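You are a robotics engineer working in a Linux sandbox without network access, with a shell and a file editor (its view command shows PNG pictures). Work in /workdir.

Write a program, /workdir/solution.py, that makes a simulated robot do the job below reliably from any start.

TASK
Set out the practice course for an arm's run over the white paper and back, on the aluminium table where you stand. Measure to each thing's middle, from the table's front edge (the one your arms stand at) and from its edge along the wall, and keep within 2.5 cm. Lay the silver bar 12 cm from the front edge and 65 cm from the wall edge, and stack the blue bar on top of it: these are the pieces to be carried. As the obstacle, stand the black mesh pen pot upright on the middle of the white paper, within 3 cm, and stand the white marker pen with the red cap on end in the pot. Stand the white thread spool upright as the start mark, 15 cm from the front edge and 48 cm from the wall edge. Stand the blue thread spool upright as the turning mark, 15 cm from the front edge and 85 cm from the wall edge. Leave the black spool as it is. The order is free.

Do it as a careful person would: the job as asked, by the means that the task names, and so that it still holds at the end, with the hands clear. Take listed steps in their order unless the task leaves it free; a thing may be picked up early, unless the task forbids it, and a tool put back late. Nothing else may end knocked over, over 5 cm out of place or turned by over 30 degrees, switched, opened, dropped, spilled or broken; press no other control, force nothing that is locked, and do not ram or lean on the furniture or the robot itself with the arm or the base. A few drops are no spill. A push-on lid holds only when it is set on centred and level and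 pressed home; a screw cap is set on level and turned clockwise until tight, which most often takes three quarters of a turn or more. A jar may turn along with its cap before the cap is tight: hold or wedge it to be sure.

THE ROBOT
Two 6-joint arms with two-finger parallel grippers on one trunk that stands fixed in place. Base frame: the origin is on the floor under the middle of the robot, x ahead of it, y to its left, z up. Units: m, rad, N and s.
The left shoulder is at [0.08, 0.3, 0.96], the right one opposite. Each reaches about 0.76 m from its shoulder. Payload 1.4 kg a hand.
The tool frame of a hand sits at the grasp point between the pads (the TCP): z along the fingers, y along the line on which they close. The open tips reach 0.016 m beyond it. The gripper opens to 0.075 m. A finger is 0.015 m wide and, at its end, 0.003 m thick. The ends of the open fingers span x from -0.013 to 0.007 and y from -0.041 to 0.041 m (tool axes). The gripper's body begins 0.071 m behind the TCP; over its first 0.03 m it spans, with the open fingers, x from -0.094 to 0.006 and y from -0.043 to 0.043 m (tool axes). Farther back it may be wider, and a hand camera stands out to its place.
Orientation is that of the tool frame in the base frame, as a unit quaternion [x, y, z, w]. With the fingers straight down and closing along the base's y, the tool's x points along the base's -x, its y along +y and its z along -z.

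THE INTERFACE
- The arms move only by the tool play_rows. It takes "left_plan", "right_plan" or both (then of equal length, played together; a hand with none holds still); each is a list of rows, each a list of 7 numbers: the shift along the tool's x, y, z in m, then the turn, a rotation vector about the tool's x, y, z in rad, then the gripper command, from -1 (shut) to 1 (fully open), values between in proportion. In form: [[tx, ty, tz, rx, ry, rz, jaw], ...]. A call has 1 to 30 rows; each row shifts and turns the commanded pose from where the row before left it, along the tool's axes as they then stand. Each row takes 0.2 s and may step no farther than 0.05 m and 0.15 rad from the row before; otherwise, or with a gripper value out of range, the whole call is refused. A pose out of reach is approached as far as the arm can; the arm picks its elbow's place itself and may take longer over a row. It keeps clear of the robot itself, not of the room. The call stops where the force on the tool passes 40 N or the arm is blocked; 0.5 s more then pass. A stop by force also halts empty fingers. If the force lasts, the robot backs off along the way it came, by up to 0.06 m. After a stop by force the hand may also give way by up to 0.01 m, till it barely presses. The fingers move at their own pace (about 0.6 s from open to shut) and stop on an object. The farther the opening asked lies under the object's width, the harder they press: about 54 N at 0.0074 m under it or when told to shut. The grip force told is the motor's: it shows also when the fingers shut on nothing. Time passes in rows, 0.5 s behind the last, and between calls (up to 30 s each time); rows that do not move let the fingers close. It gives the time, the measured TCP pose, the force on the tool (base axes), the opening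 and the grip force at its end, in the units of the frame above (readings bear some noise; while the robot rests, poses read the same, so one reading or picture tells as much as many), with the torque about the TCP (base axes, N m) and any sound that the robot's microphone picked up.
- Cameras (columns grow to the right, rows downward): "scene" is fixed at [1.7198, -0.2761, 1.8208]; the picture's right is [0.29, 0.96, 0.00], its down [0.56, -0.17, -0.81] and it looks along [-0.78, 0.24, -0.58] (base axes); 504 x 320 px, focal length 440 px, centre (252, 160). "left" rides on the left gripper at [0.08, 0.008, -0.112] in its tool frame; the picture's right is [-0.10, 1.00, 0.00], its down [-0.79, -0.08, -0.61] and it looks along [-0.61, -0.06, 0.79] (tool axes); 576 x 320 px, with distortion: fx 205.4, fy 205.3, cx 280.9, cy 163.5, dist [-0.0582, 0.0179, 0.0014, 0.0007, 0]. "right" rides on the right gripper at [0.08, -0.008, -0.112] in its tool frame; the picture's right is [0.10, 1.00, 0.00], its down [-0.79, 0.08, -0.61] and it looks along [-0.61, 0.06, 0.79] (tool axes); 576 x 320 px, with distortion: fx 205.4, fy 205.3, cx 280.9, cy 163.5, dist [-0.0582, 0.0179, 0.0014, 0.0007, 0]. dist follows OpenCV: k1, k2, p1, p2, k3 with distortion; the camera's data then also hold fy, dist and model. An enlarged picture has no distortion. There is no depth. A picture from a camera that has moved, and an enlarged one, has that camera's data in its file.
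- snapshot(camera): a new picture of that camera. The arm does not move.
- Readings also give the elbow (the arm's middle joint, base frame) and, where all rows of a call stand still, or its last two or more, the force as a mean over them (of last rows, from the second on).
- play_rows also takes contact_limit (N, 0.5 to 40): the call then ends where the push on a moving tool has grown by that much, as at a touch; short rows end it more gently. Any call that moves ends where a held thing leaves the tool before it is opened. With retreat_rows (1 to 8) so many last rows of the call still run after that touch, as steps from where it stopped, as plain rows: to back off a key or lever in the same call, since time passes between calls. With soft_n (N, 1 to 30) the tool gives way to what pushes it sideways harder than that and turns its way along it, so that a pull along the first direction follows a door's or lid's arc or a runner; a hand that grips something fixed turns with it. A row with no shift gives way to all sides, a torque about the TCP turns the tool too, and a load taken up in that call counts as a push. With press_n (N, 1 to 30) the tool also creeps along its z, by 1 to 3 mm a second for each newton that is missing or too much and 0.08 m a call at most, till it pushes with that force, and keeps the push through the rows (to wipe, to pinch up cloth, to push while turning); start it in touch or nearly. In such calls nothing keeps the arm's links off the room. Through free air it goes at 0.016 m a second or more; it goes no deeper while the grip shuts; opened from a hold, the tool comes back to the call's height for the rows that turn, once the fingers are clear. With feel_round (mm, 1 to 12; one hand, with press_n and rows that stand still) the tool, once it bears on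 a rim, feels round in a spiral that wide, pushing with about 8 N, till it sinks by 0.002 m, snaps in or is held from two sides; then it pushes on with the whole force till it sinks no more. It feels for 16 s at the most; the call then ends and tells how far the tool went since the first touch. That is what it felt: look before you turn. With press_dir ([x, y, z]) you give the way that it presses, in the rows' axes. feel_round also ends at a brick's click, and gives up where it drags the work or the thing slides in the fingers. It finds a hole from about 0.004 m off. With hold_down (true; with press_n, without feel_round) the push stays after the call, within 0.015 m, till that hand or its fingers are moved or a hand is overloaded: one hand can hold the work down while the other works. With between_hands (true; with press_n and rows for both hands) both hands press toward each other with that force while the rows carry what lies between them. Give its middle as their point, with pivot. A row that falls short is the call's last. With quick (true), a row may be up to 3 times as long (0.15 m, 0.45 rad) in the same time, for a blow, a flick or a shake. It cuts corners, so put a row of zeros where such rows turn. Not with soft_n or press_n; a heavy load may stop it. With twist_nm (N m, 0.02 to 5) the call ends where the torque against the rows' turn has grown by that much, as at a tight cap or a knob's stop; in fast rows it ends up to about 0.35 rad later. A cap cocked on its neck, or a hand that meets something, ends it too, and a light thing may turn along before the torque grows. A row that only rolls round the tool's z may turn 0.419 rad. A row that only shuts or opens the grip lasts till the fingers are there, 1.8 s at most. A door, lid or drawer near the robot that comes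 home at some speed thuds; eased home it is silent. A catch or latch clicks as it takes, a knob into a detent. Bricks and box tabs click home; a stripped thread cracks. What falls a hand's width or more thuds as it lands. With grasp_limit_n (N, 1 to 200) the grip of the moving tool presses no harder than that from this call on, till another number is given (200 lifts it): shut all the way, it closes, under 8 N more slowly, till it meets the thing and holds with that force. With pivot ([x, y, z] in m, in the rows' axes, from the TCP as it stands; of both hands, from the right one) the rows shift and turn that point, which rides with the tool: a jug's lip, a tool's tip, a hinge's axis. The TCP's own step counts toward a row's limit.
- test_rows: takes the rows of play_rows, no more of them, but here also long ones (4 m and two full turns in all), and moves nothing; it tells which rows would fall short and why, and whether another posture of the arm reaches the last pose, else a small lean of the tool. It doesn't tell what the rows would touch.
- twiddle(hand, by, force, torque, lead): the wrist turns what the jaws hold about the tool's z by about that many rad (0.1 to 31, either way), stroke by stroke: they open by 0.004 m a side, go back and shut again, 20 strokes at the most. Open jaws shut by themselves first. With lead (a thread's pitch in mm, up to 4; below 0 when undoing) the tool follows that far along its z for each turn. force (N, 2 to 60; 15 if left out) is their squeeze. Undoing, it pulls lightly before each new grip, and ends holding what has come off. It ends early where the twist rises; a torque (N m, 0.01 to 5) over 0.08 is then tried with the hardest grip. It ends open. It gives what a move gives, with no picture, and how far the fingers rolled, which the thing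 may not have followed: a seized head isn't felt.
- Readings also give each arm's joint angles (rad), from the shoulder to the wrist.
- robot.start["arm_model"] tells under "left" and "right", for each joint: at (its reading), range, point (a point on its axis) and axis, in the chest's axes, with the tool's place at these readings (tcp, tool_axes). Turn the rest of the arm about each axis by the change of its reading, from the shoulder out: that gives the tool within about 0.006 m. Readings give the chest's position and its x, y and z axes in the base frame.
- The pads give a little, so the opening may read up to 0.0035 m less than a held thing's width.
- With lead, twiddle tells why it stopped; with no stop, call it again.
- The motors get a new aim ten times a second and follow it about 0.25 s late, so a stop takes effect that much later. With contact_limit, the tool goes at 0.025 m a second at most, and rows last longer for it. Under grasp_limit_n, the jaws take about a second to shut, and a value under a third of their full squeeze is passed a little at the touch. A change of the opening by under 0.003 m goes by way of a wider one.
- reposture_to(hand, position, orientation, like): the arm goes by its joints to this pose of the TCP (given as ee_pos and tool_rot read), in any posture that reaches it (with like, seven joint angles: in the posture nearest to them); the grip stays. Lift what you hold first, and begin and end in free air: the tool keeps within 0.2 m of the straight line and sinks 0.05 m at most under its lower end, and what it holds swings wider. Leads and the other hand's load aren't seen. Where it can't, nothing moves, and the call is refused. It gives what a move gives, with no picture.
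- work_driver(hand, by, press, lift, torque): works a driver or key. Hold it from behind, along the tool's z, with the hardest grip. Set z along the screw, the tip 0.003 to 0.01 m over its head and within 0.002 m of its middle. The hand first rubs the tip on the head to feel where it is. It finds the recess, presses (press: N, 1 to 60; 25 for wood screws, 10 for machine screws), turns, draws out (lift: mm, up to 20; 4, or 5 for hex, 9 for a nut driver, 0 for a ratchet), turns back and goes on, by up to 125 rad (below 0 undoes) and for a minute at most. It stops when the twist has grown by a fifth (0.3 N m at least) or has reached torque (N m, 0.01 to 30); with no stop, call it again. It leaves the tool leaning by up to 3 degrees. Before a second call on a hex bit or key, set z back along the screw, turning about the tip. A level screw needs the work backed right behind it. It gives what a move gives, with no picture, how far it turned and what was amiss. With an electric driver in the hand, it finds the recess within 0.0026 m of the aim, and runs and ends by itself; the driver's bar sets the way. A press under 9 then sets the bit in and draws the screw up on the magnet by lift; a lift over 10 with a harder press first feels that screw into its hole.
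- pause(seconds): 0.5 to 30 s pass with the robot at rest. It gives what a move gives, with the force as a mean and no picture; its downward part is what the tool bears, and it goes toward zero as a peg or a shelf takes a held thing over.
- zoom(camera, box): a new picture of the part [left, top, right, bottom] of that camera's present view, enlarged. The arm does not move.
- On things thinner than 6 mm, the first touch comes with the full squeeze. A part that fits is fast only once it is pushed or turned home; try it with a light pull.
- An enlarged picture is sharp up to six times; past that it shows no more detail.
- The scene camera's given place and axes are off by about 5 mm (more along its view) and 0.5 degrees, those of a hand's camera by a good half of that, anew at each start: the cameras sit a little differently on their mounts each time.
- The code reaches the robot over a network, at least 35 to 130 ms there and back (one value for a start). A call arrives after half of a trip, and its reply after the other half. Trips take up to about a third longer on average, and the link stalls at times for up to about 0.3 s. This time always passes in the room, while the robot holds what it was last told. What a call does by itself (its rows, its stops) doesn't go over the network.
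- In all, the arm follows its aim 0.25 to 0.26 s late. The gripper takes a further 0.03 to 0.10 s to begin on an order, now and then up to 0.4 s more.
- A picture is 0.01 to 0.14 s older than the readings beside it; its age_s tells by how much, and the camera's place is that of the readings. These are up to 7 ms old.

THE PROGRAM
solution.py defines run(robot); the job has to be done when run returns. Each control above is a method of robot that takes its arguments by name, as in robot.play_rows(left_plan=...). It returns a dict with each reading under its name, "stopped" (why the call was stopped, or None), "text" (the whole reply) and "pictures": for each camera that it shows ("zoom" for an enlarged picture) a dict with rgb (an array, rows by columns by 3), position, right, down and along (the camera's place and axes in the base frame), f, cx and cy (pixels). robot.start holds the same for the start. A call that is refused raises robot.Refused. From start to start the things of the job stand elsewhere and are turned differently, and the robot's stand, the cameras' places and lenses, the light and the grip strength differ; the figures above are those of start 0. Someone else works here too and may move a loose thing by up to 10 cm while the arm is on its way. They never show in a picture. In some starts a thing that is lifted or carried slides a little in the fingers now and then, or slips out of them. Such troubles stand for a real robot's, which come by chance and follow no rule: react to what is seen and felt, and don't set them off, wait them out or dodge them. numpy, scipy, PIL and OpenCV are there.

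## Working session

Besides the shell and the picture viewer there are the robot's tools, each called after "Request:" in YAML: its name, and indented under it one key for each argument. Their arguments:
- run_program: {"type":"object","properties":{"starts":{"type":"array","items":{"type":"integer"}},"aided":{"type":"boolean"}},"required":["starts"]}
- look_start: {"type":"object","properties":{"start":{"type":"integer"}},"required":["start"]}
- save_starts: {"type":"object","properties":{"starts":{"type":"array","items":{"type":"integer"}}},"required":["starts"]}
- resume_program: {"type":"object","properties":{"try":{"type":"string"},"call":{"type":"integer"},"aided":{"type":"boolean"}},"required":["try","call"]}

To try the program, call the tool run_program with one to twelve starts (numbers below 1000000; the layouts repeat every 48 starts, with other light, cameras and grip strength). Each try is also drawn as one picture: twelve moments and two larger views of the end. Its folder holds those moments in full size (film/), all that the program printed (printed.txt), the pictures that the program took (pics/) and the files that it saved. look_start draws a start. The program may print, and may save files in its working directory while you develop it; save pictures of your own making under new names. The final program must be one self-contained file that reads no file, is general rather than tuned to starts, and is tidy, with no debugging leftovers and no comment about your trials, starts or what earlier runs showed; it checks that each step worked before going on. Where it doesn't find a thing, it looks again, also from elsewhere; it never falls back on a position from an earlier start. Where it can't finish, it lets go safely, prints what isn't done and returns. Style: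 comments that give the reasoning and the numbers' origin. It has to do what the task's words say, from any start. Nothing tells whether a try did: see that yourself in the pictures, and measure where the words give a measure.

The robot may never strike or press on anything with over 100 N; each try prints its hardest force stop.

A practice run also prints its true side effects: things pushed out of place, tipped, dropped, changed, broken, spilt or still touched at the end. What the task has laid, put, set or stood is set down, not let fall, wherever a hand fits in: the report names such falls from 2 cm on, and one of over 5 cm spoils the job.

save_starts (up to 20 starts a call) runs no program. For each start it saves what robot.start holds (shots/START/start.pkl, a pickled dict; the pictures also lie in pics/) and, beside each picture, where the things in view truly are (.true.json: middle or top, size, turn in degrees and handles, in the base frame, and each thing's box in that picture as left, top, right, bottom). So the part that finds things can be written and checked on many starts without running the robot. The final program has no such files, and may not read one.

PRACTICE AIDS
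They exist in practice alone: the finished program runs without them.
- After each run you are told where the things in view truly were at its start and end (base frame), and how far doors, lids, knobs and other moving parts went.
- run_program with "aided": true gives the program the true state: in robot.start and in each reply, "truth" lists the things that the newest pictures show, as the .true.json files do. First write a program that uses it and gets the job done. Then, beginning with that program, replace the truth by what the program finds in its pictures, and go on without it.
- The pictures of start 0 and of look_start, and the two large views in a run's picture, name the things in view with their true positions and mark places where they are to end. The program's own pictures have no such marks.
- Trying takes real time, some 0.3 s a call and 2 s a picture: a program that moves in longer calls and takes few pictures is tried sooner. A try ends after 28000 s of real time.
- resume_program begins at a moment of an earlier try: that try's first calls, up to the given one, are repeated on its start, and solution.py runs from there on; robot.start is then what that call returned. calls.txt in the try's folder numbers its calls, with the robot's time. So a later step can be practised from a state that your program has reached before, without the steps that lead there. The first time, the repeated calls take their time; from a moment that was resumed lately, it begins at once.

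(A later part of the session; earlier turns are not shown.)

```bash
cd /workdir; cat src/p4_plan.py
```

```text
# ---------------------------------------------------------------------------- planning

# Far things come first: when the hand reaches out, its camera hangs low behind it.
ORDER = ["silver bar", "blue bar", "white spool", "pot", "blue spool", "marker"]
BASES = {"blue bar": "silver bar", "marker": "pot"}     # what goes on or into what

MARGIN = 0.01       # least room round hand and load: the calibration is good to about 4 mm
LIFT = 0.028        # loads travel this low, so that one that slips out has not far to fall
BACK = 0.075        # the hand comes and goes from this far off, its fingertips clear of the thing
POT_FLOOR = 0.003
SWING = np.array([1, 1, 1, 0.15, 0.15])     # a turn of 1 rad moves the hand's far parts by 0.15 m


def opening_for(thing):
    """Wide enough to forgive an error; on the pot's rim narrow, as the wall curves away."""
    return {"pot": 0.034, "marker": 0.05}.get(thing.name, OPENING)


def hand_spheres(opening):
    """The hand as spheres (x, y, z, radius) in tool axes; the fingers' edges are points."""
    edges = [np.linspace(finger[2 * first + face], finger[2 * last + face], count)
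             for finger in fingers(opening) for face in (0, 1)
             for first, last, count in ((0, 3, 10), (1, 2, 7), (2, 4, 4), (0, 5, 6))]
    return np.vstack([
        np.pad(np.vstack(edges), ((0, 0), (0, 1))),
        grid((-0.074, -0.044, -0.012), (-0.03, 0, 0.03), [-0.08], [0.02]),     # palm
        grid([-0.044], [0], (-0.12, -0.16, -0.2), [0.04]),                     # motor and wrist
        grid((0.0, 0.02, 0.04, 0.06), [0], [-0.12], [0.01]),                   # camera's stalk
        grid([0.088], (-0.008, 0.008), [-0.121], [0.014])])                    # camera


def spheres_at(poses, spheres):
    """Centres of tool-borne spheres at poses; their last-but-one axis runs over the spheres."""
    return poses[..., None, :3] + spheres[:, :3] @ np.swapaxes(tool_axes(poses), -1, -2)


def surface(thing):
    """Points all over a thing, for finding what it would touch."""
    shape = thing.shape
    radius = shape.radius * (1.3 if "bar" in thing.name else 1)     # out to a bar's edges
    rings = [(radius, z) for z in np.linspace(-0.5, 0.5, 8) * shape.length]
    return lathe(*rings, count=12) @ thing.axes.T + thing.centre


def room(table, things, points, radii=0.0):
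    """The least distance of each set of spheres from the things, the wall, desk and feeder."""
    measures = table.measure(points)
    gaps = np.minimum(measures[..., 1], TABLE_WIDTH + 0.02 - measures[..., 1])
    for near, far, least, most, height in FEEDER:
        beyond = np.maximum([near, least, 0] - measures, measures - [far, most, height])
        gaps = np.minimum(gaps, np.linalg.norm(beyond.clip(0), axis=-1))
    for thing in things:
        gaps = np.minimum(gaps, thing.distance(points))
    return (gaps - radii).min(-1)


def raised(poses, height):
    return poses + np.multiply.outer(height, [0, 0, 1, 0, 0])


def backed(poses, distance=BACK):
    """Drawn back halfway between straight up and along the fingers, which costs no reach."""
    lean = poses[..., 4:] / 2
    way = np.cos(lean) * UP - np.sin(lean) * heading(poses[..., 3])
    return poses + distance * np.concatenate([way, np.zeros_like(way[..., :2])], -1)


def between(first, last):
    """Poses along the straight way, about 12 mm apart."""
    return np.linspace(first, last, int(np.linalg.norm((last - first) * SWING) / 0.012) + 2)


def route(arm, table, things, first, last, spheres, loaded):
    """The cheapest clear way from one pose to another, as poses after the first, or None.

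    Ways lead over stations strewn round the two poses.  The cheapest chain of them is checked
    stretch by stretch, and blocked stretches are struck out, till a whole chain is clear.
    A loaded hand stays over the table, and rather goes round a thing than over it.
    """
    def gaps(poses):
        points = spheres_at(poses, spheres)
        floor = (points[..., 2] - spheres[:, 3]).min(-1) - TABLE_Z
        clear = np.minimum(room(table, things, points, spheres[:, 3]), floor + 0.005)
        if loaded:
            clear = np.minimum(clear, table.measure(poses[:, :3])[:, 0] - 0.04)
        return np.where(arm.slack(poses) > 0, clear, -0.05)

    ends = np.array([first, last])
    at_ends = gaps(ends)

    def from_ends(poses):
        return np.linalg.norm((poses[..., None, :] - ends) * SWING, axis=-1)

    def spare(poses):
        """A moving hand trails its aim, so it gets more room than it has at rest at the ends."""
        wanted = np.min(at_ends - 0.003 + 0.15 * from_ends(poses), 1).clip(None, 2.2 * MARGIN)
        return gaps(poses) - wanted

    dice = np.random.default_rng(0)
    shares = dice.uniform(-0.2, 1.2, (600, 1)).clip(0, 1)
    strewn = first + shares * (last - first) + dice.normal(size=(600, 5)) * [0.05, 0.05, 0, 0.2, 0]
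    strewn = raised(strewn, dice.choice([0, 0.025, 0.05, 0.075, 0.1, 0.13], 600))
    strewn[:, 4] = first[4] + (last[4] - first[4]) * dice.uniform(-0.3, 1.3, 600).clip(0, 1)
    stations = np.vstack([ends, strewn[spare(strewn) >= 0][:150]])
    heights = (stations[:, 2] - ends[:, 2].min())[:, None]
    stretches = (stations - stations[:, None]) * SWING
    lengths = np.linalg.norm(stretches, axis=-1) + 1e-9
    costs = 0.03 + lengths * (1 + 6 * loaded * (heights + heights.T))
    checked = set()
    for _ in range(300):
        before = dijkstra(costs, indices=0, return_predecessors=True)[1]
        if before[1] < 0:
            break
        chain = [1]
        while chain[0] != 0:
            chain.insert(0, before[chain[0]])
        for stretch in (pair for pair in zip(chain, chain[1:]) if pair not in checked):
            poses = between(*stations[list(stretch)])
            left = spare(poses)
            if left.min() < 0:
                # Stretches that pass close by the tightest spot are struck out along with it.
                worst = poses[left.argmin()]
                to_worst = ((worst - stations) * SWING)[:, None]
                share = ((to_worst * stretches).sum(-1) / lengths ** 2).clip(0, 1)
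                passing = np.linalg.norm(to_worst - share[..., None] * stretches, axis=-1)
                costs[passing < min(0.008 - left.min() / 2, from_ends(worst).min() / 3)] = 0
                costs[stretch] = 0      # to dijkstra, no link
                break
            checked.add(stretch)
        else:
            return stations[chain[1:]]
    return None


@dataclass
class Move:
    """One pick and place.  grasp and place are tool poses; way leads from above one to the other."""
    arm: Arm
    thing: Thing
    target: Thing
    grasp: np.ndarray
    place: np.ndarray
    load: np.ndarray        # the held thing, as spheres in tool axes
    way: np.ndarray = None

    @property
    def above(self):
        return raised(self.place, lift_for(self.target))

    def sweep(self):
        """The room that hand and load take up at the two ends, as centres and radii."""
        hand = hand_spheres(opening_for(self.thing))
        poses = np.array([backed(pose, share * BACK) for pose in (self.grasp, self.place)
                          for share in (0, 0.5, 1)])
        carried = np.array([self.grasp, raised(self.grasp, LIFT), self.above, self.place])
        points = [spheres_at(poses, hand).reshape(-1, 3), spheres_at(carried, self.load).reshape(-1, 3)]
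        return np.vstack(points), np.r_[np.tile(hand[:, 3], len(poses)), np.zeros(len(points[1]))]

    def gap(self, thing):
        points, radii = self.sweep()
        return (thing.distance(points) - radii).min()


def lift_for(target):
    """From how high a thing is lowered: the marker's foot has to clear the pot's rim."""
    return LIFT + SHAPES["pot"].length * (target.name == "marker" and not target.lying)


class Grasps:
    """All the ways in which one arm can take hold of a thing, one to a row.

    Each has its tool pose, a cost, the thing's middle in tool axes, and ahead: 1 if a lying
    thing's top points the way the tool leans, -1 if the other way, 0 if the thing stands.
    """

    def __init__(self, arm, thing, askew):
        shape, pot = thing.shape, thing.name == "pot"
        # The pot is wider than the hand opens, so its wall is pinched at one side of the rim.
        sides = (-0.039, 0.039) if pot else (0.0,)
        if pot:
            alongs, best = (0.039, 0.043, 0.047), 0.039
        elif "spool" in thing.name:     # above the middle, so that it hangs true
            alongs, best = (0.002, 0.012, 0.022), 0.012
        else:
            alongs, best = np.linspace(-1, 1, 9) * (shape.length / 2 - 0.014), 0.0
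        if thing.lying:
            # A bar that lies crosswise far out is gripped askew and swings round as the fingers shut.
            skews = np.arange(-45, 46, 15) * DEG if askew and "bar" in thing.name else (0.0,)
            ahead, skew, tilt, along, side, tips = grid(
                (1, -1), skews, np.arange(-35, 66, 5) * DEG, alongs, sides,
                (0.004, 0.01) if "bar" in thing.name else (0.002,)).T
            yaw = wrap(thing.yaw + skew + np.pi * (ahead < 0))
            # The fingertips reach as low as they may: tips is their height over the table.
            lowest = (FINGER @ np.swapaxes(turn(1, -tilt) @ FINGERS_DOWN, 1, 2))[..., 2].min(1)
            rise = (tips - lowest - shape.radius).clip(0)
            middle = -np.c_[ahead * along, side, rise]
            tcp = thing.centre + np.outer(along, heading(thing.yaw)) + np.outer(rise, UP)
            cost = 2 * abs(skew) + 60 * tips
        else:
            aside, tilt, along, side = grid(np.arange(-90, 91, 10) * DEG,
                                            np.arange(0, 81, 5) * DEG, alongs, sides).T
            yaw, ahead = arm.bearing(thing.centre) + aside, np.zeros_like(tilt)
            middle = -np.c_[ahead, side, along]
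            tcp = thing.centre + np.outer(along, UP)
            cost = 0.5 * tilt ** 2
        poses = np.c_[tcp + side[:, None] * heading(yaw + np.pi / 2), yaw, tilt]
        cost = cost + strain(arm, poses, LIFT) + 25 * abs(along - best)
        keep = np.isfinite(cost)
        self.poses, self.cost, self.ahead = poses[keep], cost[keep], ahead[keep]
        self.middle = (middle[:, None] @ turn(1, -tilt) @ FINGERS_DOWN)[keep, 0]
        self.crowding = np.full(keep.sum(), np.nan)     # worked out when first needed

    def places(self, arm, target):
        """Tool poses that bring the thing to target, with the grasp and the cost of each."""
        index, shape = np.arange(len(self.poses)), target.shape
        if target.lying:
            index, flip = grid(index, (0, 1) if "bar" in target.name else (0,)).T
            yaw = wrap(target.yaw + np.pi * ((self.ahead[index] < 0) + flip))
            tilt, lean, middle = self.poses[index, 4], 0.0, target.centre
        else:
            # A lying thing is stood up by tilting the tool.  It may be set down leaning a little,
            # which adds reach: spool and pot right themselves, and the marker comes to lean anyway.
            leans = {"marker": (0, 10, 20), "pot": (0, -4, -8, -12)}.get(
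                target.name, (0, -8, 8) if self.ahead.any() else (0,))
            index, aside, lean = grid(index, np.arange(-90, 91, 15) * DEG, np.array(leans) * DEG).T
            index = index.astype(int)
            yaw = arm.bearing(target.centre) + aside
            tilt = self.poses[index, 4] + self.ahead[index] * np.pi / 2 - lean
            out = 0.0 if target.name == "marker" else shape.length / 2 * np.sin(lean)
            rise = shape.radius * abs(np.sin(lean)) - shape.length / 2 * (1 - np.cos(lean))
            middle = target.centre + np.reshape(out, (-1, 1)) * heading(yaw) + np.outer(rise, UP)
        poses = np.c_[np.zeros((len(index), 3)), yaw, tilt]
        poses[:, :3] = middle - (tool_axes(poses) @ self.middle[index, :, None])[..., 0]
        cost = self.cost[index] + 3 * abs(lean) + strain(arm, poses, lift_for(target))
        if target.name == "marker" and not target.lying:
            cost[self.ahead[index] < 0] = np.inf        # it is to stand cap up
        keep = np.flatnonzero(np.isfinite(cost))
        return index[keep], poses[keep], cost[keep]


def strain(arm, poses, lift):
    """The cost of poses for the arm: infinite if it cannot get there, above there and back."""
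    slack = np.min([arm.slack(each) for each in (poses, raised(poses, lift), backed(poses))], 0)
    aside = poses[:, 3] - arm.bearing(poses)
    return np.where(slack > 0.03, 4 * (0.3 - slack).clip(0) + 0.3 * aside ** 2, np.inf)


def crowding(table, others, thing, poses):
    """The cost of poses for the open hand round a thing: infinite if it would touch anything."""
    hand = hand_spheres(opening_for(thing))
    points = spheres_at(np.array([backed(poses, share * BACK) for share in (0, 0.25, 0.6, 1)]), hand)
    gap = room(table, others, points, hand[:, 3])
    # The fingers are meant to come close to the thing and the table; the rest of the hand is not.
    own = np.minimum(thing.distance(points) + 0.006 * (hand[:, 3] == 0),
                     points[..., 2] - TABLE_Z + np.where(hand[:, 3] == 0, 0.0085, 0.003))
    gap, own = gap.min(0), (own - hand[:, 3]).min((0, 2))
    return np.where(np.minimum(gap, own) >= MARGIN, 60 * (0.03 - gap).clip(0), np.inf)


class Planner:
    """Chooses the next move from a map of the table."""

    def __init__(self, arms, table, things):
        self.arms, self.table, self.things = arms, table, things
        self.made_way_for = None    # this thing goes first, before the other is put back

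    def others(self, *left_out):
        return [thing for name, thing in self.things.items() if name not in ("paper", *left_out)]

    def goal(self, name):
        """Where a thing is to end, once all else is in place."""
        if name in ("pot", "marker"):
            pot = resting("pot", self.things["paper"].centre, 0.0, STANDING)
            if name == "pot":
                return pot
            marker = resting(name, (self.things["pot"] if self.done("pot") else pot).centre, 0.0, STANDING)
            return replace(marker, centre=marker.centre + POT_FLOOR * UP)
        if name == "blue bar":
            below = self.things["silver bar"] if self.done("silver bar") else self.goal("silver bar")
            return Thing(name, below.centre + 2 * below.shape.radius * UP, below.yaw, LYING)
        return resting(name, self.table.point(*MARKS[name]), self.table.yaw, SHAPES[name].rests[0])

    def goals(self, name):
        """The goal, then some that are as good and may be easier to reach."""
        goal = self.goal(name)
        if name == "silver bar":
            return [goal.shifted([0, 0, angle * DEG]) for angle in (0, -20, 20, -45, 45)]
        if name in ("pot", "marker"):
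            return [goal] + [goal.shifted([*(-0.01 * heading(arm.bearing(goal.centre))[:2]), 0])
                             for arm in self.arms]
        return [goal]

    def done(self, name):
        """Whether a thing is in place.  The bounds leave 10 mm of the task's for the map's error."""
        if name not in self.things:
            return False
        thing, goal = self.things[name], self.goal(name)
        if name == "marker":
            return self.done("pot") and not thing.lying
        if name == "blue bar":      # on top, with its middle well inside the lower bar's face
            off = abs((thing.centre - goal.centre) @ goal.axes)
            return self.done("silver bar") and (off < [0.005, 0.008, 0.015]).all()
        return thing.lean == goal.lean and thing.away(goal) < (0.02 if name == "pot" else 0.015)

    def ready(self, name):
        """Whether the thing is known and what it goes on or into is in place."""
        return name in self.things and (name not in BASES or self.done(BASES[name]))

    def moves(self, thing, targets, others, askew=False):
        """Moves whose two ends are clear, for one target after another, the cheapest first."""
        choices = {arm: Grasps(arm, thing, askew) for arm in self.arms}
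        for target in targets:
            found = []
            for arm, grasps in choices.items():
                index, poses, cost = grasps.places(arm, target)
                new = np.unique(index[np.isnan(grasps.crowding[index])])
                if len(new):
                    grasps.crowding[new] = crowding(self.table, others, thing, grasps.poses[new])
                cost = cost + grasps.crowding[index]
                order = np.argsort(cost)[:np.isfinite(cost).sum()]
                for batch in np.split(order, [150, 600]):
                    total = cost[batch] + crowding(self.table, others, target, poses[batch])
                    if np.isfinite(total).any():
                        found += [(total[i], self.move(arm, thing, target, grasps, index[batch[i]],
                                                       poses[batch[i]]))
                                  for i in np.argsort(total)[:min(3, np.isfinite(total).sum())]]
                        break
            for _, move in sorted(found, key=lambda pair: pair[0]):
                lowered = spheres_at(between(move.above, move.place), move.load)
                if room(self.table, self.beside(move, others), lowered).min() > 0.6 * MARGIN:
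                    yield move

    @staticmethod
    def move(arm, thing, target, grasps, index, place):
        grasp = grasps.poses[index]
        held = replace(thing, centre=grasp[:3] + tool_axes(grasp) @ grasps.middle[index], yaw=grasp[3])
        load = np.pad((surface(held) - grasp[:3]) @ tool_axes(grasp), ((0, 0), (0, 1)))
        return Move(arm, thing, target, grasp, place, load)

    @staticmethod
    def beside(move, others):
        """The things that the load must not touch: not the bar under it, nor a marker in it."""
        def partner(other):
            if other.name == "marker":
                return not other.lying
            return move.thing.name == "blue bar" and other.name == "silver bar" and any(
                end.centre[2] > other.centre[2] + 0.02 for end in (move.thing, move.target))
        return [other for other in others if not partner(other)]

    def routed(self, moves, others):
        """The first of the moves for which there is also a way from one end to the other."""
        for move in islice(moves, 6):
            spheres = np.vstack([hand_spheres(2 * move.thing.shape.radius * (move.thing.name != "pot")),
                                 move.load])
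            passed = [other for other in others if other.lying or other.name != "marker"]
            move.way = route(move.arm, self.table, passed, raised(move.grasp, LIFT), move.above,
                             spheres, loaded=True)
            if move.way is not None:
                return move
        return None

    def finish(self, thing, others, wanted=None):
        """A move of the thing to its goal, unless it would stand in the way of the wanted move."""
        if not self.ready(thing.name):
            return None
        goals = [goal for goal in self.goals(thing.name) if not wanted or wanted.gap(goal) > 2 * MARGIN]
        return self.routed(self.moves(thing, goals, others), others)

    def spots(self, thing, taken, wanted):
        """Free places for a thing; those handy for an arm and little out of its way come first."""
        goal, spots = self.goal(thing.name), []
        yaws = np.arange(-180, 180, 22.5) * DEG if thing.lying else [0.0]
        for front, wall, yaw in grid(np.arange(0.06, 0.34, 0.03), np.arange(0.15, 1.1, 0.03), yaws):
            spot = resting(thing.name, self.table.point(front, wall), yaw, thing.lean)
            # A lying thing is handiest 0.4 m out and pointing away; a standing one has more leeway.
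            handy = min(abs(np.linalg.norm((spot.centre - arm.foot)[:2]) - 0.4)
                        + 0.04 * thing.lying * abs(wrap(yaw - arm.bearing(spot.centre)))
                        for arm in self.arms) * (1 if thing.lying else 0.3)
            spots.append((handy + 0.25 * (spot.away(thing) + spot.away(goal)), spot))
        for _, spot in sorted(spots, key=lambda pair: pair[0]):
            points = surface(spot)
            if (self.table.measure(points)[:, 0].min() > 0.035 and room(self.table, taken, points) > 0.04
                    and self.things["paper"].away(spot) > 0.17
                    and (not wanted or wanted.gap(spot) > 3 * MARGIN)):
                yield spot

    def park(self, thing, others, wanted=None):
        """A move to a free place from which the thing can be taken to its goal when its turn comes."""
        earlier = [self.goal(name) for name in ORDER[:ORDER.index(thing.name)]]
        then = earlier + [other for other in others if other.name not in ORDER]
        spots, last = self.spots(thing, others + earlier, wanted), None
        for move in islice(self.moves(thing, spots, others, askew=True), 200):
            if move.target is not last:
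                last = move.target
                leads_on = any(self.moves(last, self.goals(thing.name), then))
            if leads_on and self.routed([move], others):
                return move
        return None

    def advance(self, name):
        """A move that gets the thing on: to its goal, to a better place, or another out of its way.

        What is in the way shows by planning without it.  Things in their place are moved last.
        """
        thing, others = self.things[name], self.others(name)
        loose = [other for other in others if other.name in ORDER
                 and (other.lying or other.name != "marker")
                 and other.name != BASES.get(name)]
        astray = [other for other in loose if not self.done(other.name)]
        placed = [other for other in loose if other not in astray]
        for choices in ([[]] + [[other] for other in astray] + [astray],
                        [[other] for other in placed] + [loose]):
            for plan in (self.finish, self.park):
                for ignored in choices:
                    wanted = plan(thing, [other for other in others if other not in ignored])
                    if wanted and not ignored:
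                        return wanted
                    for other in ignored:
                        if wanted and wanted.gap(other) < 2 * MARGIN:
                            rest = self.others(other.name)
                            aside = self.finish(other, rest, wanted) or self.park(other, rest, wanted)
                            if aside:
                                return aside
        return None

    def next_move(self, names):
        """The next move for the first of the named things that can be got on, or None."""
        for name in sorted(names, key=lambda name: name != self.made_way_for):
            if self.ready(name) and not self.done(name):
                move = self.advance(name)
                if move:
                    self.made_way_for = name if move.thing.name != name else None
                    return move
        return None
```

```bash
cd /workdir; cat src/p5_act.py
```

```text
# ---------------------------------------------------------------------------- acting

def lookout(x, y, yaw, tilt):
    """A pose for the left hand, 8 cm over the tallest thing; the right hand's is its mirror image."""
    return np.array([x, y, 1.03, yaw * DEG, tilt * DEG])


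MIRROR = np.array([1, -1, 1, -1, 1])
HOME = lookout(0.168, 0.468, 57, 15)    # beside the robot, out of the scene camera's way
CORNER_LOOKOUTS = [lookout(0.30, 0.50, 45, 15), lookout(0.32, 0.44, 55, 20)]
# Near and far and from both sides, so that the error of every joint shows.
LOOKOUTS = [lookout(0.37, 0.26, -12, 15), lookout(0.43, 0.31, -58, 25), lookout(0.52, 0.17, -18, 40),
            lookout(0.39, 0.12, 28, 25), lookout(0.39, 0.06, -33, 24)]

TRAVEL, CARRY, CREEP = 0.028, 0.016, 0.005      # mean step of a row
TOUCH = 14          # N; the joints' friction alone changes the reading by up to about 10
OVERTRAVEL = 0.004  # a load is lowered this far beyond its place, to be sure that it stands


class Hitch(Exception):
    """A step did not go as planned."""


class Worker:
    """The robot at the table, with what it knows of both."""

    def __init__(self, robot):
        self.robot = robot
        self.readings = dict(robot.start)
        self.arms = [Arm(side, robot.start["arm_model"][side]) for side in ("left", "right")]
        self.openings = {arm: OPENING for arm in self.arms}     # as commanded; 0 while gripping
        self.tiles = tiles(View(robot.start["pictures"]["scene"]))
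        self.scene_camera = None
        self.table = None
        self.things = {}
        self.planner = None
        self.false_alarms = set()   # things that seemed to have moved, but had not

    def call(self, tool, **arguments):
        reply = getattr(self.robot, tool)(**arguments)
        self.readings.update(reply)
        return reply

    # ------------------------------------------------------------------------ moving

    def pose(self, arm):
        """Where the tool truly is, as (x, y, z, yaw, tilt)."""
        tcp, axes = arm.true(*arm.read(self.readings))
        yaw = np.arctan2(-axes[0, 1], axes[1, 1])
        return np.r_[tcp, yaw, np.arctan2(axes[:, 2] @ heading(yaw), -axes[2, 2])]

    def width(self, arm):
        return self.readings[arm.side + "_grip_width"]

    def play(self, arm, steps, **options):
        jaw = 2 * self.openings[arm] / OPENING - 1
        rows = [[*map(float, step), float(jaw)] for step in steps]
        return self.call("play_rows", **{arm.side + "_plan": rows}, **options)["stopped"]

    def set_fingers(self, arm, opening):
        self.openings[arm] = opening
        self.play(arm, np.zeros((2, 6)))

    def go(self, arm, goal, pace, **options):
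        """Go straight to a pose, easing in and out.  Gives why the move was stopped, if it was.

        The rows span the way from the measured pose, so the arm's sag is made up for.
        """
        start = self.pose(arm)
        count = int(max(np.linalg.norm((goal - start)[:3]),
                        np.linalg.norm((goal - start)[3:]) / 3.2) / pace) + 2
        if count > 30:
            return self.go(arm, (start + goal) / 2, pace, **options) or self.go(arm, goal, pace, **options)
        shares = np.linspace(0, 1, count + 1)[1:, None]
        poses = start + shares ** 2 * (3 - 2 * shares) * (goal - start)
        frames = [arm.read(self.readings), *zip(*arm.command(poses[:, :3], tool_axes(poses)))]
        return self.play(arm, [
            np.r_[(after - before) @ axes, Rotation.from_matrix(axes.T @ turned).as_rotvec()]
            for (before, axes), (after, turned) in zip(frames, frames[1:])], **options)

    def reach(self, arm, goal, pace, within=0.008, **options):
        """Go to a pose and make sure of it: friction lets the arm come to rest short of its aim."""
        for _ in range(4):
            stopped = self.go(arm, goal, pace, **options)
            if stopped:
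                raise Hitch(f"the {arm.side} arm was stopped: {stopped}")
            off = np.linalg.norm((self.pose(arm) - goal) * [1, 1, 1, 0.07, 0.04])
            if off < within:
                return
        if off > within + 0.008:
            raise Hitch(f"the {arm.side} arm stays {off:.3f} m off its aim")

    def travel(self, arm, goal):
        """Take the empty hand to a pose, clear of everything on the map."""
        way = [goal]
        if self.planner:
            way = route(arm, self.table, self.planner.others(), self.pose(arm), goal,
                        hand_spheres(self.openings[arm]), loaded=False)
            if way is None:
                raise Hitch(f"no clear way for the {arm.side} hand")
        for pose in way:
            self.reach(arm, pose, TRAVEL)

    def withdraw(self, arm):
        """Home by way of the free air over all things, wherever they may now be."""
        pose = self.pose(arm)
        out = pose[:3] - arm.foot
        # Higher up the arm reaches less far, so it draws in, or leans the tool, as little as needed.
        clear = [np.r_[arm.foot[:2] + share * out[:2], max(pose[2], 1.04), pose[3], tilt]
                 for share in np.linspace(1, 0.6, 21) for tilt in (pose[4], max(pose[4], 30 * DEG))]
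        way = [next((each for each in clear if (arm.slack(between(pose, each))[2:] > 0).all()), clear[-1])]
        if pose[2] > 1.015:
            way = []
        for station in way + [HOME * MIRROR ** (arm.sign < 0)]:
            self.reach(arm, station, TRAVEL, within=0.012)
        if self.openings[arm] < OPENING:
            self.set_fingers(arm, OPENING)

    # ------------------------------------------------------------------------ looking

    def scene_view(self):
        view = stitch([self.call("zoom", camera="scene", box=box)["pictures"]["zoom"]
                       for box in self.tiles])
        if self.scene_camera:
            view.place, view.axes = self.scene_camera
        for arm in self.arms:
            for piece in arm_pieces(arm, self.readings):
                view.cover(view.blind, piece, 2)
        return view

    def hand_view(self, arm):
        picture = self.call("snapshot", camera=arm.side)["pictures"][arm.side]
        view = HandView(picture, arm, self.readings)
        return view

    def tour(self, arm, lookouts):
        """Hand pictures from high over the table."""
        views = []
        for pose in lookouts:
            self.reach(arm, pose * MIRROR ** (arm.sign < 0), TRAVEL, within=0.015)
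            views.append(self.hand_view(arm))
        self.withdraw(arm)
        return views

    def on_table(self, places):
        """Which places could hold a loose thing within reach."""
        if self.table is None:
            return (places[:, 0] > 0.28) & (places[:, 0] < 0.84) & (abs(places[:, 1] - 0.07) < 0.6)
        front, wall, _ = self.table.measure(places).T
        return ((front > -0.01) & (front < 0.56) & (wall > 0) & (wall < TABLE_WIDTH + 0.01)
                & (room(self.table, [], places[:, None]) > 0))

    def take_stock(self, view, found, expected):
        """Add to found what the view shows: first what is where it was expected, then the rest."""
        for anywhere in (False, True):
            for name in SHAPES:
                if name not in found:
                    others = [found.get(other) or expected[other] for other in {**expected, **found}
                              if other != name and (other in found or not anywhere)]
                    thing = locate(view, name, others, expected.get(name), anywhere and self.on_table)
                    if thing:
                        found[name] = thing
            # The blue bar all but hides the silver one, but could not lie that high without it.
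            if "blue bar" in found and on_top(found["blue bar"]) and "silver bar" in expected:
                found["silver bar"] = expected["silver bar"]
            if "pot" in found and "marker" not in found and "marker" in expected:
                if not expected["marker"].lying:
                    marker = marker_in_pot(view, found["pot"])
                    found.update({"marker": marker} if marker else {})
        return found

    def survey(self):
        """Renew the map.  What the scene camera does not show is sought with the hand cameras."""
        expected = dict(self.things)
        found = self.take_stock(self.scene_view(), {}, expected)
        for name in ("paper", "black spool"):   # they are not handled, so hidden means unmoved
            if name in expected:
                found.setdefault(name, expected[name])
        for arm in self.arms:
            if len(found) < len(SHAPES):
                for view in self.tour(arm, LOOKOUTS):
                    self.take_stock(view, found, expected)
        self.things.clear()
        self.things.update(found)

    def get_bearings(self):
        """Calibrate the arms and cameras, map the things and find the table's edges."""
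        left, right = self.arms
        # Both hands start close over the table: up by 0.145 m, and back by 0.04 m to stay in reach.
        rise = [[0.01, 0, -0.036, 0, 0, 0, 1]] * 4
        self.call("play_rows", left_plan=rise, right_plan=rise)
        self.withdraw(right)
        hands = self.tour(left, CORNER_LOOKOUTS[:1] + LOOKOUTS) + self.tour(right, LOOKOUTS)
        scene = self.scene_view()
        self.things, sightings = calibrate(scene, hands, self.arms, self.take_stock(scene, {}, {}))
        for arm in self.arms:
            if sum(view is not scene and view.arm is arm for view, _, _ in sightings) < 8:
                raise Hitch(f"the {arm.side} hand's camera sees too little to calibrate the arm")
        self.scene_camera = scene.place, scene.axes
        self.table = (find_table(hands[0], scene, self.things)
                      or find_table(self.tour(left, CORNER_LOOKOUTS[1:])[0], scene, self.things))
        if self.table is None:
            raise Hitch("the table's corner is not to be seen")
        for view in hands:
            self.take_stock(view, self.things, {})
        if "paper" not in self.things:
            raise Hitch("the white paper is not to be seen")

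    def strays(self, *left_out):
        """Names of the things that the scene camera no longer shows where the map has them."""
        view, names = self.scene_view(), set()
        for name, thing in self.things.items():
            under = name == "silver bar" and on_top(self.things.get("blue bar", thing))
            if name in left_out or name in self.false_alarms or under or thing.lean % LYING:
                continue
            others = [other for other in self.things.values() if other is not thing]
            fitted, edges = refine(view, thing, view.hidden_by(others, thing))
            if edges.visible > 0.6 and (edges.support < 0.5 or fitted.away(thing) > 0.012):
                names.add(name)
        return names

    # ------------------------------------------------------------------------ handling

    def aim(self, move):
        """From just before the thing, see that all is as mapped.  Gives the corrected grasp."""
        thing = move.thing
        strays = self.strays()
        seen = locate(self.hand_view(move.arm), thing.name, self.planner.others(thing.name), thing,
                      lambda places: np.linalg.norm((places - thing.centre)[:, :2], axis=1) < 0.02)
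        twist = wrap(seen.yaw - thing.yaw, thing.shape.period) * thing.lying if seen else 0.0
        if not seen or seen.lean != thing.lean or seen.away(thing) > 0.016 or abs(twist) > 10 * DEG:
            strays |= {thing.name} - self.false_alarms
            seen, twist = thing, 0.0
        if strays:
            raise Hitch("no longer where it was: " + ", ".join(sorted(strays)), strays)
        # The camera looks along the table, so it judges sideways better than the map, but not ahead.
        sideways = heading(move.grasp[3] + np.pi / 2)
        shift = seen.centre - thing.centre + (turn(2, twist) - np.eye(3)) @ (move.grasp[:3] - thing.centre)
        return move.grasp + np.r_[(shift @ sideways) * sideways, twist, 0]

    def holds(self, move):
        """Whether the fingers stand as far apart as the thing is thick."""
        thick = 0.004 if move.thing.name == "pot" else 2 * move.thing.shape.radius
        return max(thick - 0.008, 0.0006) < self.width(move.arm) < thick + 0.012

    def pick_up(self, move):
        arm = move.arm
        self.openings[arm] = opening_for(move.thing)
        self.travel(arm, backed(move.grasp))
        grasp = self.aim(move)
        self.reach(arm, backed(grasp, 0.4 * BACK), CARRY, within=0.004)
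        self.reach(arm, grasp, CREEP, within=0.0025)
        self.set_fingers(arm, 0.0)
        if not self.holds(move):
            raise Hitch(f"the fingers closed to {self.width(arm):.3f} m on the {move.thing.name}")

    def carry(self, move, way):
        for pose in way:
            self.reach(move.arm, pose, CARRY, within=0.003 if pose is way[-1] else 0.007)
            if not self.holds(move):
                raise Hitch(f"the {move.thing.name} slipped out")

    def set_down(self, move):
        arm = move.arm
        self.go(arm, raised(move.place, -OVERTRAVEL), CREEP, contact_limit=TOUCH)
        self.things[move.thing.name] = move.target
        self.let_go(arm, opening_for(move.thing))

    def let_go(self, arm, opening):
        self.set_fingers(arm, opening)
        pose = self.pose(arm)
        self.reach(arm, backed(pose), CREEP * 2)

    def carry_out(self, move):
        self.pick_up(move)
        self.carry(move, [raised(move.grasp, LIFT), *move.way])
        self.set_down(move)

    def work(self):
        self.get_bearings()
        self.planner = Planner(self.arms, self.table, self.things)
        for _ in range(16):
            move = self.planner.next_move(ORDER)
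            if move is None:
                break
            before, alarms = dict(self.things), set()
            try:
                self.carry_out(move)
                self.false_alarms.clear()
            except Hitch as hitch:
                print("Trying again:", hitch.args[0])
                alarms = set(*hitch.args[1:])
                self.let_go(move.arm, opening_for(move.thing))
            self.withdraw(move.arm)
            self.survey()
            self.false_alarms |= {name for name in alarms & set(self.things)
                                  if self.things[name].away(before[name]) < 0.008}


def run(robot):
    worker = Worker(robot)
    try:
        worker.work()
    except (Hitch, robot.Refused) as error:
        print("Stopped:", error.args[0])
    undone = [name for name in ORDER if not (worker.planner and worker.planner.done(name))]
    print("Not in place: " + ", ".join(undone) if undone else "The course is set out.")
```

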